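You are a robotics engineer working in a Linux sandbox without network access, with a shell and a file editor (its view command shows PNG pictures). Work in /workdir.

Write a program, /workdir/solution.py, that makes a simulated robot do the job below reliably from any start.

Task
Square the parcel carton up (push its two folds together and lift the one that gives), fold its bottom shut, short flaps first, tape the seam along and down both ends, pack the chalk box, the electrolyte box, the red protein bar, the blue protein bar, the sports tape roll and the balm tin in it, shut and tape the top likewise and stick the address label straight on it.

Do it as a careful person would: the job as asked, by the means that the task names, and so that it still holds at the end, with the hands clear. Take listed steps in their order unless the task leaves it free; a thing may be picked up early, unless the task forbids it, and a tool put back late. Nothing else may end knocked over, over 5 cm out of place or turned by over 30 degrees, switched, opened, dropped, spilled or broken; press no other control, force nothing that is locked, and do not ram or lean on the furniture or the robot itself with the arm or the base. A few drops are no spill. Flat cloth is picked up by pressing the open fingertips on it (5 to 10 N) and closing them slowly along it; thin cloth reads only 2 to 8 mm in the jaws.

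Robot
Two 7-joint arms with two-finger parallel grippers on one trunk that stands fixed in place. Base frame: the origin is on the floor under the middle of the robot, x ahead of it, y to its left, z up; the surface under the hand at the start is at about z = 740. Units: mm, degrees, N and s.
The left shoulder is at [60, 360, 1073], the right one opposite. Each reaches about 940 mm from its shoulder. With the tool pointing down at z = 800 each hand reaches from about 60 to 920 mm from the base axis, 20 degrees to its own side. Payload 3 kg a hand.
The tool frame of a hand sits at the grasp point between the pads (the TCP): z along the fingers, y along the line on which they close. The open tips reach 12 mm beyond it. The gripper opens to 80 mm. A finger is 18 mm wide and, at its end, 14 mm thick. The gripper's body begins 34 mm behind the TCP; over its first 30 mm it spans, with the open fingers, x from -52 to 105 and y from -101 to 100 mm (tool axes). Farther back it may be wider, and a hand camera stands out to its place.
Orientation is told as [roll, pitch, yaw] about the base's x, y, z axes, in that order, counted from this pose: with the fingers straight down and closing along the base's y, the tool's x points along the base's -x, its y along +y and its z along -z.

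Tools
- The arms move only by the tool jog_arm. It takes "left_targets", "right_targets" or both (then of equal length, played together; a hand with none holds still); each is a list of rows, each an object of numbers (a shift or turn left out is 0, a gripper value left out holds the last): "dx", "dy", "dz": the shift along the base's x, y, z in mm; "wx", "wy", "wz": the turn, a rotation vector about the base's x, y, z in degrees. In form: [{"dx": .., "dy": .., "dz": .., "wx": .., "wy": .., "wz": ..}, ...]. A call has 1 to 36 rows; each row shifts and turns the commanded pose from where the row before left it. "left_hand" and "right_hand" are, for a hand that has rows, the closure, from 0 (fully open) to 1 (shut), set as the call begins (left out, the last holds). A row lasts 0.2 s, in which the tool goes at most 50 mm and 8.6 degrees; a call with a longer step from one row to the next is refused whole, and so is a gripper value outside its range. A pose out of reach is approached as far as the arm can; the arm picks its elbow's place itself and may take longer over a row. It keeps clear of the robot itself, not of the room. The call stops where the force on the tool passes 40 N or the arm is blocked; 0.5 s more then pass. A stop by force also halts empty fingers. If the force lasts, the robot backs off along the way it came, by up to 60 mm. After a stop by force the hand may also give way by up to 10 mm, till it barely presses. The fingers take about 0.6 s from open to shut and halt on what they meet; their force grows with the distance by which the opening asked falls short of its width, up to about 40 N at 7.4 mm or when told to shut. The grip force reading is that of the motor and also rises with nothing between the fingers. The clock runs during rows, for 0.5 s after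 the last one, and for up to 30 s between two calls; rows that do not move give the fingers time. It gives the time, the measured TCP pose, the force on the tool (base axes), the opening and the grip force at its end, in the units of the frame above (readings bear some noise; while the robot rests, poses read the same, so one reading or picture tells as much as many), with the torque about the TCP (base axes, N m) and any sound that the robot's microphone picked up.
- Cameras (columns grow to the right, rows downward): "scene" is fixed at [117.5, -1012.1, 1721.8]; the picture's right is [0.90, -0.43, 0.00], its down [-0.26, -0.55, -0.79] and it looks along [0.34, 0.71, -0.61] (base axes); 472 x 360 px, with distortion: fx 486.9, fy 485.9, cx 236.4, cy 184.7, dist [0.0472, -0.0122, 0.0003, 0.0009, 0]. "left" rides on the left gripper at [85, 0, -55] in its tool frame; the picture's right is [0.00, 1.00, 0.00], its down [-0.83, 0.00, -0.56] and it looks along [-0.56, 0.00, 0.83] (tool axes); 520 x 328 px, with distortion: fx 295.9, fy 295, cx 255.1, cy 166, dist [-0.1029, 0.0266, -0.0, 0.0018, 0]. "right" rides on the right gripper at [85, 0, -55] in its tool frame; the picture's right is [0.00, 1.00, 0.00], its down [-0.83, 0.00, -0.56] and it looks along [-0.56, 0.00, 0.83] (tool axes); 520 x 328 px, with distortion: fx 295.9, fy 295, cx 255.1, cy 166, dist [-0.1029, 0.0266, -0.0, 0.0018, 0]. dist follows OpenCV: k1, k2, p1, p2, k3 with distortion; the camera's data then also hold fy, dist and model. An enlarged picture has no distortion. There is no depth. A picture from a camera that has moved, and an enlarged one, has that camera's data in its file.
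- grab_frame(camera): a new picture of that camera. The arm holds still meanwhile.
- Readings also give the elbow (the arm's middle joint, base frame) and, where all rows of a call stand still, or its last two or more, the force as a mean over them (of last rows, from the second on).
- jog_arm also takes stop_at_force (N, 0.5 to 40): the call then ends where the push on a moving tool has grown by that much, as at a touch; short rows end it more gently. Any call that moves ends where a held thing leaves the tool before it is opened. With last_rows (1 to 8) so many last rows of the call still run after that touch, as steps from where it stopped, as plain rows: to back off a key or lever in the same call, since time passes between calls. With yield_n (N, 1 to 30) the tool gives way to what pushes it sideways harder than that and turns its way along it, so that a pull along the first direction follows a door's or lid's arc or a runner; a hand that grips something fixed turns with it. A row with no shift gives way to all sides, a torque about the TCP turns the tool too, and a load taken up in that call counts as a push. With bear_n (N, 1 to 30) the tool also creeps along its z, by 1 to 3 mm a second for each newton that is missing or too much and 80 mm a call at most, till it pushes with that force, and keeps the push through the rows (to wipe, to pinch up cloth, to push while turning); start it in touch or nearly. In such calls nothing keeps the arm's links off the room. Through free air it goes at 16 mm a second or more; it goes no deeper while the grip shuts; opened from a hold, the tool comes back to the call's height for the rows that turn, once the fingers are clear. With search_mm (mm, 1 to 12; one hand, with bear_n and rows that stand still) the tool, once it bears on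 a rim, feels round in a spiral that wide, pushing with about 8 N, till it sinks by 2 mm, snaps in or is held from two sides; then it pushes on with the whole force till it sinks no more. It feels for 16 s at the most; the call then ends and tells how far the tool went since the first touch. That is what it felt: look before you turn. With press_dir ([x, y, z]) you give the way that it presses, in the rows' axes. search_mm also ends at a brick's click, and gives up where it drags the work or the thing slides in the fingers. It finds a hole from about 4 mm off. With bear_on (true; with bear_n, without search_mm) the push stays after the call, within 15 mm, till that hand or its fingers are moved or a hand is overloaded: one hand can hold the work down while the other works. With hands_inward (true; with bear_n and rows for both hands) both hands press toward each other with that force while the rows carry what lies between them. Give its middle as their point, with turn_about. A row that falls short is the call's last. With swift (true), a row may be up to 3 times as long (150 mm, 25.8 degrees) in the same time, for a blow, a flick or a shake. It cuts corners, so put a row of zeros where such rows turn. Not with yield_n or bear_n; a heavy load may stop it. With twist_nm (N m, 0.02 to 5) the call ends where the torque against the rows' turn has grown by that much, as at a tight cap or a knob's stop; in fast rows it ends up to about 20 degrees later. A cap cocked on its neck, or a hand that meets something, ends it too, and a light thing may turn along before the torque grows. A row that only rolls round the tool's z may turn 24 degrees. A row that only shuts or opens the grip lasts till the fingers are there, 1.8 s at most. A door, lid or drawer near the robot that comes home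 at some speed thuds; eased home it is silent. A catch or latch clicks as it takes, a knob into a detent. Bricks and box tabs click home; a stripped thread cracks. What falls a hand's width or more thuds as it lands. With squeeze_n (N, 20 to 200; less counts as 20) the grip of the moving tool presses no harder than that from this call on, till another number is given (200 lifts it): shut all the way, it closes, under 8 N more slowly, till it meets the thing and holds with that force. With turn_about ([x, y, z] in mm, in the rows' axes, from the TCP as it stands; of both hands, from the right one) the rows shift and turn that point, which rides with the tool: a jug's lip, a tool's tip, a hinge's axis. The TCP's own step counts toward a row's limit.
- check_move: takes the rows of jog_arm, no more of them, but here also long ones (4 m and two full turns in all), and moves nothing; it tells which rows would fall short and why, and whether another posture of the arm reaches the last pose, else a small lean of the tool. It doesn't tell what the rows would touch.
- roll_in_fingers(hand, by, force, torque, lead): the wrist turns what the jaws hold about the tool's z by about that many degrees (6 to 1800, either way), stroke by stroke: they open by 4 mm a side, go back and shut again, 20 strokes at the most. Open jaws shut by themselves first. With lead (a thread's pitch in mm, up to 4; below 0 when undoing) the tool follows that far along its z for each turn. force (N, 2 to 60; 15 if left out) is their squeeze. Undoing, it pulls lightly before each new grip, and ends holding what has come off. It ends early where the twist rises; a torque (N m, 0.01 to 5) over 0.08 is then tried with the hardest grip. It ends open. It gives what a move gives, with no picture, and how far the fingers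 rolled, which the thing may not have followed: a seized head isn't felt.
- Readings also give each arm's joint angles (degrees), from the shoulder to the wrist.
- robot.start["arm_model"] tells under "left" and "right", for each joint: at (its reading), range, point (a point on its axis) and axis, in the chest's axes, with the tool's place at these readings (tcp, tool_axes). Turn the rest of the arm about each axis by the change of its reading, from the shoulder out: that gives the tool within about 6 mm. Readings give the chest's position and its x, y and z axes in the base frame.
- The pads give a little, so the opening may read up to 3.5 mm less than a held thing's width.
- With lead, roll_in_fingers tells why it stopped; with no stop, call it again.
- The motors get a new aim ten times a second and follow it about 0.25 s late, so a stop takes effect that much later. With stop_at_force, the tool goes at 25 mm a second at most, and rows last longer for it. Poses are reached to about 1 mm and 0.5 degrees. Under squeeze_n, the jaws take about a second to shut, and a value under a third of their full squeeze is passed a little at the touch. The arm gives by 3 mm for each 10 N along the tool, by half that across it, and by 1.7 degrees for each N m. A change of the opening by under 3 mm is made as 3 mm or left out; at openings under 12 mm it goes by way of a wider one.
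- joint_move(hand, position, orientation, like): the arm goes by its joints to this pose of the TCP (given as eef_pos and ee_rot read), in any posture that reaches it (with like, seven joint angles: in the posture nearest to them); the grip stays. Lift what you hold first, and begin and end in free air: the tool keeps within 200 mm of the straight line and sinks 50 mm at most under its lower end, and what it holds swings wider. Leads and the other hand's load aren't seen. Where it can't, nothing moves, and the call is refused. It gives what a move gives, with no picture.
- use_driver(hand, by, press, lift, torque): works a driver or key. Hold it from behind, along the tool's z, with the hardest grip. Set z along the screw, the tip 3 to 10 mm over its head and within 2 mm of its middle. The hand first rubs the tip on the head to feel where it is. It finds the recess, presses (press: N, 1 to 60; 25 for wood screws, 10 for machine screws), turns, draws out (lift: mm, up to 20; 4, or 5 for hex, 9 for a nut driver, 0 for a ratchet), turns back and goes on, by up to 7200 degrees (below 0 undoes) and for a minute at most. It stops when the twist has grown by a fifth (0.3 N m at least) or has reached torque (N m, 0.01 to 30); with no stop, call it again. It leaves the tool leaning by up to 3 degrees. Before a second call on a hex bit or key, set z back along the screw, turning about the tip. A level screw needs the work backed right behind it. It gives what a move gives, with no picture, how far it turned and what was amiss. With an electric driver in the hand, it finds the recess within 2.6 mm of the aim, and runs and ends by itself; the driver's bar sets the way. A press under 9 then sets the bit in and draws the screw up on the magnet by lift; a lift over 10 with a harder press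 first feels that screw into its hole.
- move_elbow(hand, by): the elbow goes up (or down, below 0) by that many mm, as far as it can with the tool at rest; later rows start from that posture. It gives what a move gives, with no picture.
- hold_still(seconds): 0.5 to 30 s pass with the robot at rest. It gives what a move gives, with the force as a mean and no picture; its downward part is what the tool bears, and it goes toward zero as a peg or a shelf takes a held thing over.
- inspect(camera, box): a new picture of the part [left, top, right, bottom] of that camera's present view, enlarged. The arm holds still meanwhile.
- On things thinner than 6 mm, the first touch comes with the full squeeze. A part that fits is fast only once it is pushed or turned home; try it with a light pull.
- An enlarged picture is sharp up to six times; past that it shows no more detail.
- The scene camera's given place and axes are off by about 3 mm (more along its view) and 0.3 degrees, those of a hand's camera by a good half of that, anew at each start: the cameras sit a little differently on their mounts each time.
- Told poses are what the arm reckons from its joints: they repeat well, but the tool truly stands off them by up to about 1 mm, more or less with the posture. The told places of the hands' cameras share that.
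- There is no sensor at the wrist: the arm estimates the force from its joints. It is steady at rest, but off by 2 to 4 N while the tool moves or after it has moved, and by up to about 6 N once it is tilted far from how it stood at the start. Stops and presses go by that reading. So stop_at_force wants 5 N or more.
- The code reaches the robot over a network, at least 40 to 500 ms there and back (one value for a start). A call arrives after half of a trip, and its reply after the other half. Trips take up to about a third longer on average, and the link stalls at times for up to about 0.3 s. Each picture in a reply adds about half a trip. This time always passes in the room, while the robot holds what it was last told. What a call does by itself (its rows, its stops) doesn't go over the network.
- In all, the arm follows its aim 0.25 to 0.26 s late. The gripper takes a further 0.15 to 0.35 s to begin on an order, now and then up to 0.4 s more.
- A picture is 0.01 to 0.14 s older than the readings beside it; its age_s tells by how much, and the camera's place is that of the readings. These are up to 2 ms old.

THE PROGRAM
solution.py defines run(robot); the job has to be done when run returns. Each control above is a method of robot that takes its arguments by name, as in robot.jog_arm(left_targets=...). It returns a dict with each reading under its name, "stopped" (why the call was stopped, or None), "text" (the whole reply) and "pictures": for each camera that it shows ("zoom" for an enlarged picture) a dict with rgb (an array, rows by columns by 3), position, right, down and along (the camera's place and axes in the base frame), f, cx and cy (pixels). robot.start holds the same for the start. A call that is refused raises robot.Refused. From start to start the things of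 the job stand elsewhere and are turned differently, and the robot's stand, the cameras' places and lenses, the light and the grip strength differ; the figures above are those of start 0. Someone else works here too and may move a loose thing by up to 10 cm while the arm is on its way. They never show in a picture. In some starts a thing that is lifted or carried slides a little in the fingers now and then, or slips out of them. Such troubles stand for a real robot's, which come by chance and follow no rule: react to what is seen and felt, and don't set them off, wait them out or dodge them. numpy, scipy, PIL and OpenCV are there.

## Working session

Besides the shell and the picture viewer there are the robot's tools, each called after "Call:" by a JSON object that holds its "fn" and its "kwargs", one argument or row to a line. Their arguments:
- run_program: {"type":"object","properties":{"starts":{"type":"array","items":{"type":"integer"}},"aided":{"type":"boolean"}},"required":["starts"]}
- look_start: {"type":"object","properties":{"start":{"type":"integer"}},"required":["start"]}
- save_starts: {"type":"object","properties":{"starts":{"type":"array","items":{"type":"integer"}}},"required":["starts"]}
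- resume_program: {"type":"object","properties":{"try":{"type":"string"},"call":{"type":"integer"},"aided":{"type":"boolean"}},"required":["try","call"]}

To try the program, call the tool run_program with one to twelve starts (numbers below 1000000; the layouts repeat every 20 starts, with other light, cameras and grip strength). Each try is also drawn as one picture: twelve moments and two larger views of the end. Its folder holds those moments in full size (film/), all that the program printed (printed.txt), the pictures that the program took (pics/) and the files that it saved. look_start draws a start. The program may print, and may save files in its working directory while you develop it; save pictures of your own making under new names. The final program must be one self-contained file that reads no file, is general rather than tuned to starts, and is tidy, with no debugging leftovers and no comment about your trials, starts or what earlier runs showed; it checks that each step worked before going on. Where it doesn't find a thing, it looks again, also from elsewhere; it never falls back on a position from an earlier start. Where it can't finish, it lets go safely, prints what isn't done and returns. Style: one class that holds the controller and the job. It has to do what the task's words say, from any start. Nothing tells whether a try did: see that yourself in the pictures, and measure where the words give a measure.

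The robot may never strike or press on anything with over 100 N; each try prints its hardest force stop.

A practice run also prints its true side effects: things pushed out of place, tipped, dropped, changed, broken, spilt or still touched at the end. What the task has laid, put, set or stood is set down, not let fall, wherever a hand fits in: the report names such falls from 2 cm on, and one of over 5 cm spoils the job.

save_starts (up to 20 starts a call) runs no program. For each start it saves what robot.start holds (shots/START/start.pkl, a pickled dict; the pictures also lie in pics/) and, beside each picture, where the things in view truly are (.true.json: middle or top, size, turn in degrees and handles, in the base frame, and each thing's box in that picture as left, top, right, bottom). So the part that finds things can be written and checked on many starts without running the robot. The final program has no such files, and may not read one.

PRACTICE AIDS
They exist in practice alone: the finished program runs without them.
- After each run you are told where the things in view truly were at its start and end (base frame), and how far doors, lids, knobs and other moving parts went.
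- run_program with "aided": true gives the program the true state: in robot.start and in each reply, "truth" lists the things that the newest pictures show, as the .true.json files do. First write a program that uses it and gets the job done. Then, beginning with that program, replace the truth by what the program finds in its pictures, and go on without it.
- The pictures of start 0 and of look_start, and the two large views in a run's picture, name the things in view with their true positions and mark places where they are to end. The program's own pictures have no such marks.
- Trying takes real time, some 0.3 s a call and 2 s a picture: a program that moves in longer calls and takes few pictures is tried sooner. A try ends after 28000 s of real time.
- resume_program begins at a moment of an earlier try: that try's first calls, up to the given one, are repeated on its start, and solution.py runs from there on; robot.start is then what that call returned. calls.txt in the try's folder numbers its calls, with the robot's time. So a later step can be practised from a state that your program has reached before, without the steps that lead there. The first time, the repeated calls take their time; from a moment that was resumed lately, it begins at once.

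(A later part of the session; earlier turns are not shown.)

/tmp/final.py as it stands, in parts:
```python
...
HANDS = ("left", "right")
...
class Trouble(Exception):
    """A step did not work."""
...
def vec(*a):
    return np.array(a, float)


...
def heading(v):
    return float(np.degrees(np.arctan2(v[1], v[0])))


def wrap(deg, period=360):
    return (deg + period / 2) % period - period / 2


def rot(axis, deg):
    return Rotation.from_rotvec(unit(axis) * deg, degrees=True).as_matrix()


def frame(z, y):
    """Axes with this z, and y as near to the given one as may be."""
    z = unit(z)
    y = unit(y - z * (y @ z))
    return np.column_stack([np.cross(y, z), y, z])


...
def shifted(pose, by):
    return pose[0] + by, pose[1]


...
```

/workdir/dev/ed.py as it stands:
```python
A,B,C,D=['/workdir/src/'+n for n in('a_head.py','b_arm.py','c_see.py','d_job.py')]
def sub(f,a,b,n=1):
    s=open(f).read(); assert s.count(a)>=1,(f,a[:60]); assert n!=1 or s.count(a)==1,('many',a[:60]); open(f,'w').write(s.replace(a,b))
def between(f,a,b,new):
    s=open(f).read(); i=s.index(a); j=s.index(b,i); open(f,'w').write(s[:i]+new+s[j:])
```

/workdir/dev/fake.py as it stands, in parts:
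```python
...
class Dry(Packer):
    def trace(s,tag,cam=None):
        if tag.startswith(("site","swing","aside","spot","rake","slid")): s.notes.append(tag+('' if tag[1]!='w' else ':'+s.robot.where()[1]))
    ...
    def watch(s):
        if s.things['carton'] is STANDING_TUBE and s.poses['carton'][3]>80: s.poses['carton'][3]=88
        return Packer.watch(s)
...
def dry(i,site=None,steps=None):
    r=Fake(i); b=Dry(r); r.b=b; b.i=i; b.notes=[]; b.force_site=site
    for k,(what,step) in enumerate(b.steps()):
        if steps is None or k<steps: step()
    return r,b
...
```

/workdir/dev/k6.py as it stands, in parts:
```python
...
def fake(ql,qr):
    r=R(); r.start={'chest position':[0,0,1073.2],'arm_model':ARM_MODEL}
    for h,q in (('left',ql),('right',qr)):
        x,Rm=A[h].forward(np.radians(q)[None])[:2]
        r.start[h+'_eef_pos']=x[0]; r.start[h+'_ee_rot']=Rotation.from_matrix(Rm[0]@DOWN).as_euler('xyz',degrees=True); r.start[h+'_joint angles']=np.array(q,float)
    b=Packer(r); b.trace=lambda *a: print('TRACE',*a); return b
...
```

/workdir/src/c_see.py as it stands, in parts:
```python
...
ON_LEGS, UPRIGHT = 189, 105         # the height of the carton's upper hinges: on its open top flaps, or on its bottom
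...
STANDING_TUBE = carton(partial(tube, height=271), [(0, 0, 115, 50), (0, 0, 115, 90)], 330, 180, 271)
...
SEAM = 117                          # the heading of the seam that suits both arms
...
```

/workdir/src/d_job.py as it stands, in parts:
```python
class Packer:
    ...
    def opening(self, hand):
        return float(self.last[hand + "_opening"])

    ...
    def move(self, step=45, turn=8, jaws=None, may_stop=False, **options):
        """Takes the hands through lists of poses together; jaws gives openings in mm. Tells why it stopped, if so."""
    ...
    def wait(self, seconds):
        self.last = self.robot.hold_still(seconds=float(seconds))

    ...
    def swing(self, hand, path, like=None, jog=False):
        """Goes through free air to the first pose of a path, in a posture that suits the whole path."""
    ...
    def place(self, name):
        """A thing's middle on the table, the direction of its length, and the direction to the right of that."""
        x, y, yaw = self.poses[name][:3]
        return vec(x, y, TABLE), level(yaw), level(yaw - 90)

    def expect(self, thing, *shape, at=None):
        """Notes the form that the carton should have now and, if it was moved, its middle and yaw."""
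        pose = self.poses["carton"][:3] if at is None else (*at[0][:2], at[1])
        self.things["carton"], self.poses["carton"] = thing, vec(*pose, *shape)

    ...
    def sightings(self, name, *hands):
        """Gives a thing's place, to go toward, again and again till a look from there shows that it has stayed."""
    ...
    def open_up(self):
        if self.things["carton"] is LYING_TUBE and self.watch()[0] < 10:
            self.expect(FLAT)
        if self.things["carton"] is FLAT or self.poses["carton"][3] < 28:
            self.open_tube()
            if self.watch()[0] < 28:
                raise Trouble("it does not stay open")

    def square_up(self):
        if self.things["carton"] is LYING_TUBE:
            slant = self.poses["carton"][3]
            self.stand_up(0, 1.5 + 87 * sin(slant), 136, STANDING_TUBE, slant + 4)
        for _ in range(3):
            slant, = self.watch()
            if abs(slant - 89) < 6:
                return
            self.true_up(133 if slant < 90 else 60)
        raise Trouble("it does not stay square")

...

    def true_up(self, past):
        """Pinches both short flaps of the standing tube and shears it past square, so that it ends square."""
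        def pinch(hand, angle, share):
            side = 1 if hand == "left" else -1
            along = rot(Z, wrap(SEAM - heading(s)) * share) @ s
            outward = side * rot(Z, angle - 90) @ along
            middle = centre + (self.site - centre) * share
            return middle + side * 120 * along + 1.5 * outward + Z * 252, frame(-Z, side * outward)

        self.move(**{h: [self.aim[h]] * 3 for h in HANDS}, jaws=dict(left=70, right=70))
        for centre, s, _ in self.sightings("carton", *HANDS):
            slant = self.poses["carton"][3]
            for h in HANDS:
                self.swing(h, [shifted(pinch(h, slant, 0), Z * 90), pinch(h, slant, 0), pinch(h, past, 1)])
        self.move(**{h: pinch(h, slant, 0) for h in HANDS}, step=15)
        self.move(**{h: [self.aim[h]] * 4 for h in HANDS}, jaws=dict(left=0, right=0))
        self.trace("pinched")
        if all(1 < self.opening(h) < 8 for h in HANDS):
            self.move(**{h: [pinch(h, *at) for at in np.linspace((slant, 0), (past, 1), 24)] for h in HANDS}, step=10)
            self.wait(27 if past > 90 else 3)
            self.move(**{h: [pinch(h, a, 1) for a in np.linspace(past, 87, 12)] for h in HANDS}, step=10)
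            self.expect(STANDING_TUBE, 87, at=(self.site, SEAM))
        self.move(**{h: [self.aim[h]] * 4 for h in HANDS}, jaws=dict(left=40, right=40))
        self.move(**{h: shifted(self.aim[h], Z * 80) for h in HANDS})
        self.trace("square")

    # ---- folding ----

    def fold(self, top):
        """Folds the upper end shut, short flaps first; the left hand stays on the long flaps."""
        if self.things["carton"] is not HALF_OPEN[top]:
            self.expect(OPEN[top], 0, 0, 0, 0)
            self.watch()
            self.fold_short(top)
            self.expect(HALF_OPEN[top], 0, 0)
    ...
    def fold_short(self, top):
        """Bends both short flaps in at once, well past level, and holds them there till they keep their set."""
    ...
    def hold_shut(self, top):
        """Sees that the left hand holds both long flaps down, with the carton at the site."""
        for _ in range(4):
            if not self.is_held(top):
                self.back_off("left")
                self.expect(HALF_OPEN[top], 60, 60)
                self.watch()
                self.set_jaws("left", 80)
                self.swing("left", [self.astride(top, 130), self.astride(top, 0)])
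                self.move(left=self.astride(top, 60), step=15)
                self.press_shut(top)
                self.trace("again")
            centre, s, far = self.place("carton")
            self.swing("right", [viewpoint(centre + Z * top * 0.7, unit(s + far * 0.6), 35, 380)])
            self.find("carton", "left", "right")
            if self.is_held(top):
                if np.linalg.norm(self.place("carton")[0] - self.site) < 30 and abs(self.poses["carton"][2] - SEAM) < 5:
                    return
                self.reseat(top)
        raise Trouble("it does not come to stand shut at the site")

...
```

```bash
cd /workdir && cat > /tmp/e5.py <<'EOF'
exec(open('/workdir/dev/ed.py').read())
sub(D,'''            self.true_up(133 if slant < 90 else 60)
''','''            self.true_up(slant, (133, 27) if slant < 90 else (60, 3), (87, 0.5))
            self.expect(STANDING_TUBE, 87)
''')
between(D,'''    def true_up(self, past):''','''    # ---- folding''','''    def true_up(self, slant, *stages):
        """Pinches both short flaps of the standing carton and brings it to the site.

        On the way it is sheared from its slant through stages, each a slant and the seconds to stay at that.
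        """
        def pinch(hand, angle, share):
            side = 1 if hand == "left" else -1
            along = rot(Z, wrap(SEAM - heading(s)) * share) @ s
            outward = side * rot(Z, angle - 90) @ along
            middle = centre + (self.site - centre) * share
            return middle + side * 120 * along + 1.5 * outward + Z * (height - 19), frame(-Z, side * outward)

        height, now = self.things["carton"].bodies[0][5], (slant, 0)
        self.move(**{h: [self.aim[h]] * 3 for h in HANDS}, jaws=dict(left=70, right=70))
        for centre, s, _ in self.sightings("carton", *HANDS):
            for h in HANDS:
                self.swing(h, [shifted(pinch(h, *now), Z * 90), pinch(h, *now), pinch(h, stages[0][0], 1)])
        self.move(**{h: pinch(h, *now) for h in HANDS}, step=15)
        self.move(**{h: [self.aim[h]] * 4 for h in HANDS}, jaws=dict(left=0, right=0))
        self.trace("pinched")
        if not all(1 < self.opening(h) < 8 for h in HANDS):
            raise Trouble("the short flaps are not in the fingers")
        for angle, seconds in stages:
            self.move(**{h: [pinch(h, *at) for at in np.linspace(now, (angle, 1), 24)] for h in HANDS}, step=10)
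            self.wait(seconds)
            now = angle, 1
        self.poses["carton"] = vec(*self.site[:2], SEAM, *self.poses["carton"][3:])
        self.move(**{h: [self.aim[h]] * 4 for h in HANDS}, jaws=dict(left=40, right=40))
        self.move(**{h: shifted(self.aim[h], Z * 80) for h in HANDS})
        self.trace("square")

    def is_at_site(self):
        return np.linalg.norm(self.place("carton")[0] - self.site) < 22 and abs(self.poses["carton"][2] - SEAM) < 4.5

''')
sub(D,'''                if np.linalg.norm(self.place("carton")[0] - self.site) < 30 and abs(self.poses["carton"][2] - SEAM) < 5:
''','''                if self.is_at_site():
''')
sub(D,'''            self.watch()
            self.fold_short(top)
''','''            self.watch()
            if not self.is_at_site():
                self.true_up(90, (90, 0.5))
                self.watch()
            self.fold_short(top)
''')
EOF
python3 /tmp/e5.py; cat > dev/t_recentre.py <<'EOF'
import sys; sys.argv,args=sys.argv[:1],sys.argv[1:]
exec(open('/workdir/dev/fake.py').read().split("if __name__")[0])
for i in map(int,args):
    r,b=dry(i,steps=14); r.low={}; b.poses['carton'][:3]+=(25,12,4); b.fold(UPRIGHT)
    print(i,b.site,*[f'{w}.{h}.{n}={v:.0f}' for (w,h,n),v in r.low.items() if v<15 and w.startswith('true')],flush=True)
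EOF
export OMP_NUM_THREADS=1; (python3 dev/t_recentre.py 6 2 & python3 dev/t_recentre.py 14 0; wait)
```

```text
14 [480. -40. 740.] true_up.l.ARMS=7 true_up.r.ARMS=6
6 [475. -45. 740.] true_up.l.ARMS=7 true_up.r.ARMS=6
0 [530. -20. 740.] true_up.l.ARMS=7 true_up.r.ARMS=6
2 [580. -15. 740.] true_up.l.ARMS=7 true_up.r.ARMS=6
```

```bash
cd /workdir && ls && cat dev/e_reseat.py && cat dev/mk.py && cat dev/sum.sh
```

```text
dev
keep
old
pics
runs
shots
solution.py
src
start0

def _rng(self, k): return np.random.default_rng(int(self.robot.start['pictures']['left']['f'] * 10) + 1000 * k)
def _astray(name, k):
    plain = getattr(Packer, name)
    def step(self):
        global SEAM
        rng = _rng(self, k); site = self.site
        if rng.random() < .4:
            SEAM = 117 + rng.choice([-9, 9]); self.site = site + vec(rng.uniform(0, 25), rng.uniform(-5, 25), 0); log('ASTRAY', SEAM, (self.site - site).round())
        try: plain(self)
        finally: SEAM = 117; self.site = site
    setattr(Packer, name, step)
_astray('square_up', 1); _astray('turn_over', 2)
_ps = Packer.press_shut
def _press(self, top):
    rng = _rng(self, top)
    if rng.random() < .25 and getattr(self, 'botched', 0) != top:
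        self.botched = top; off = rng.choice([-16, 16]); self.poses['carton'][:2] += off * self.place('carton')[2][:2]; log('ASTRAY press', off)
    _ps(self, top)
Packer.press_shut = _press
#!/usr/bin/env python3
"""mk.py [stop=N] [resume=runs/NNN_startX:step] [set='python'] [extra=file]"""
import sys,glob,base64,pickle,ast
o=dict(a.split('=',1) for a in sys.argv[1:])
s=''.join(open(f).read() for f in sorted(glob.glob('/workdir/src/[a-y]_*.py')))+open('/workdir/dev/dbg.py').read()
if 'stop' in o: s+=f"STOP = {o['stop']}\n"
if 'resume' in o:
    d,k=o['resume'].split(':'); b=open(f'/workdir/runs/{d}/state{k}.pkl','rb').read()
    s+=f"RESUME = {base64.b64encode(b)!r}\n"; print('resume try',d,'call',pickle.loads(b)['n'])
if 'set' in o: s+=o['set']+'\n'
if 'extra' in o: s+=open(o['extra']).read()
ast.parse(s); open('/workdir/solution.py','w').write(s)
#!/bin/bash
# sum.sh RUN : the gist of each start's log
cd /workdir/runs
for d in $1_start*; do echo "== $d $(tail -1 $d/log.txt) $(grep '^==' $d/log.txt | tail -1 | cut -c1-40)"
grep -E "ASTRAY|reseated|again|FAIL|TROUBLE|STOPPED|refused|swing-?[0-9]| plan |Traceback|Error|^[0-9]+ end q|aside [a-z]" $d/log.txt | sed -E "s/ #[0-9]+ t[0-9]+ .* L \[.*//; s/; the commanded.*//; s/_(move|tj)2:[0-9]+ //" | cut -c1-${2:-170} | head -${3:-12}
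grep -E "inside" $d/log.txt | sed -E "s/ +inside ([a-z]+)[a-z ]* / \1 /; s/'true', //" | tr -d ',' | tr '\n' ';' | cut -c1-400; echo
done
```

```bash
cd /workdir && wc src/*.py && cat dev/final.py && ls keep old
```

```text
  144   756  4963 src/a_head.py
   97   764  5176 src/b_arm.py
  359  2723 19251 src/c_see.py
 1284  7858 66625 src/d_job.py
 1884 12101 96015 total
#!/usr/bin/env python3
"""Builds the tidy solution.py from src/ (without the trace calls) and lists unused names and long lines."""
import ast,glob,sys,re
s=''.join(open(f).read() for f in sorted(glob.glob('/workdir/src/[a-y]_*.py')))
DBG={'trace','seen','planned','inside','trouble'}
def isdbg(n):
    if isinstance(n,ast.If) and not n.orelse: return all(map(isdbg,n.body))
    return isinstance(n,ast.Expr) and isinstance(n.value,ast.Call) and isinstance(n.value.func,ast.Attribute) and n.value.func.attr in DBG and getattr(n.value.func.value,'id','')=='self'
drop=set()
for n in ast.walk(ast.parse(s)):
    if isinstance(n,ast.stmt) and isdbg(n): drop|=set(range(n.lineno,n.end_lineno+1))
s=''.join(l for k,l in enumerate(s.splitlines(True),1) if k not in drop)
for a,b in [("why = self.move(left=[at(168","self.move(left=[at(168")]:
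    s=s.replace(a,b)
t=ast.parse(s)
out=sys.argv[1] if len(sys.argv)>1 else '/workdir/solution.py'
open(out,'w').write(s)
loads=[n.id for n in ast.walk(t) if isinstance(n,ast.Name) and isinstance(n.ctx,ast.Load)]+[n.attr for n in ast.walk(t) if isinstance(n,ast.Attribute) and isinstance(n.ctx,ast.Load)]
for n in ast.walk(t):
    if isinstance(n,ast.FunctionDef):
        if n.name not in loads and n.name not in('run','__init__'): print('unused def',n.name)
        st={x.id for x in ast.walk(n) if isinstance(x,ast.Name) and isinstance(x.ctx,ast.Store)}|{a.arg for a in n.args.args}
        ld={x.id for x in ast.walk(n) if isinstance(x,ast.Name) and isinstance(x.ctx,ast.Load)}
        for u in st-ld-{'_','self'}: print('unused var',n.name,u)
for n in t.body:
    for x in ast.walk(n) if isinstance(n,ast.Assign) else []:
        if isinstance(x,ast.Name) and isinstance(x.ctx,ast.Store) and x.id not in loads: print('unused global',x.id)
for k,l in enumerate(s.splitlines(),1):
    if len(l)>120: print('long',k,len(l),l.strip()[:70])
print(len(s.splitlines()),'lines')
keep:
090_start122
090_start125
090_start127
090_start128
090_start129
090_start130
090_start131
090_start134
090_start135
090_start138
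090_start139
final_16a.py

old:
src10
src12a
src12b
src13a
src14a
src15a
src16a
src17a
src7
src9
```

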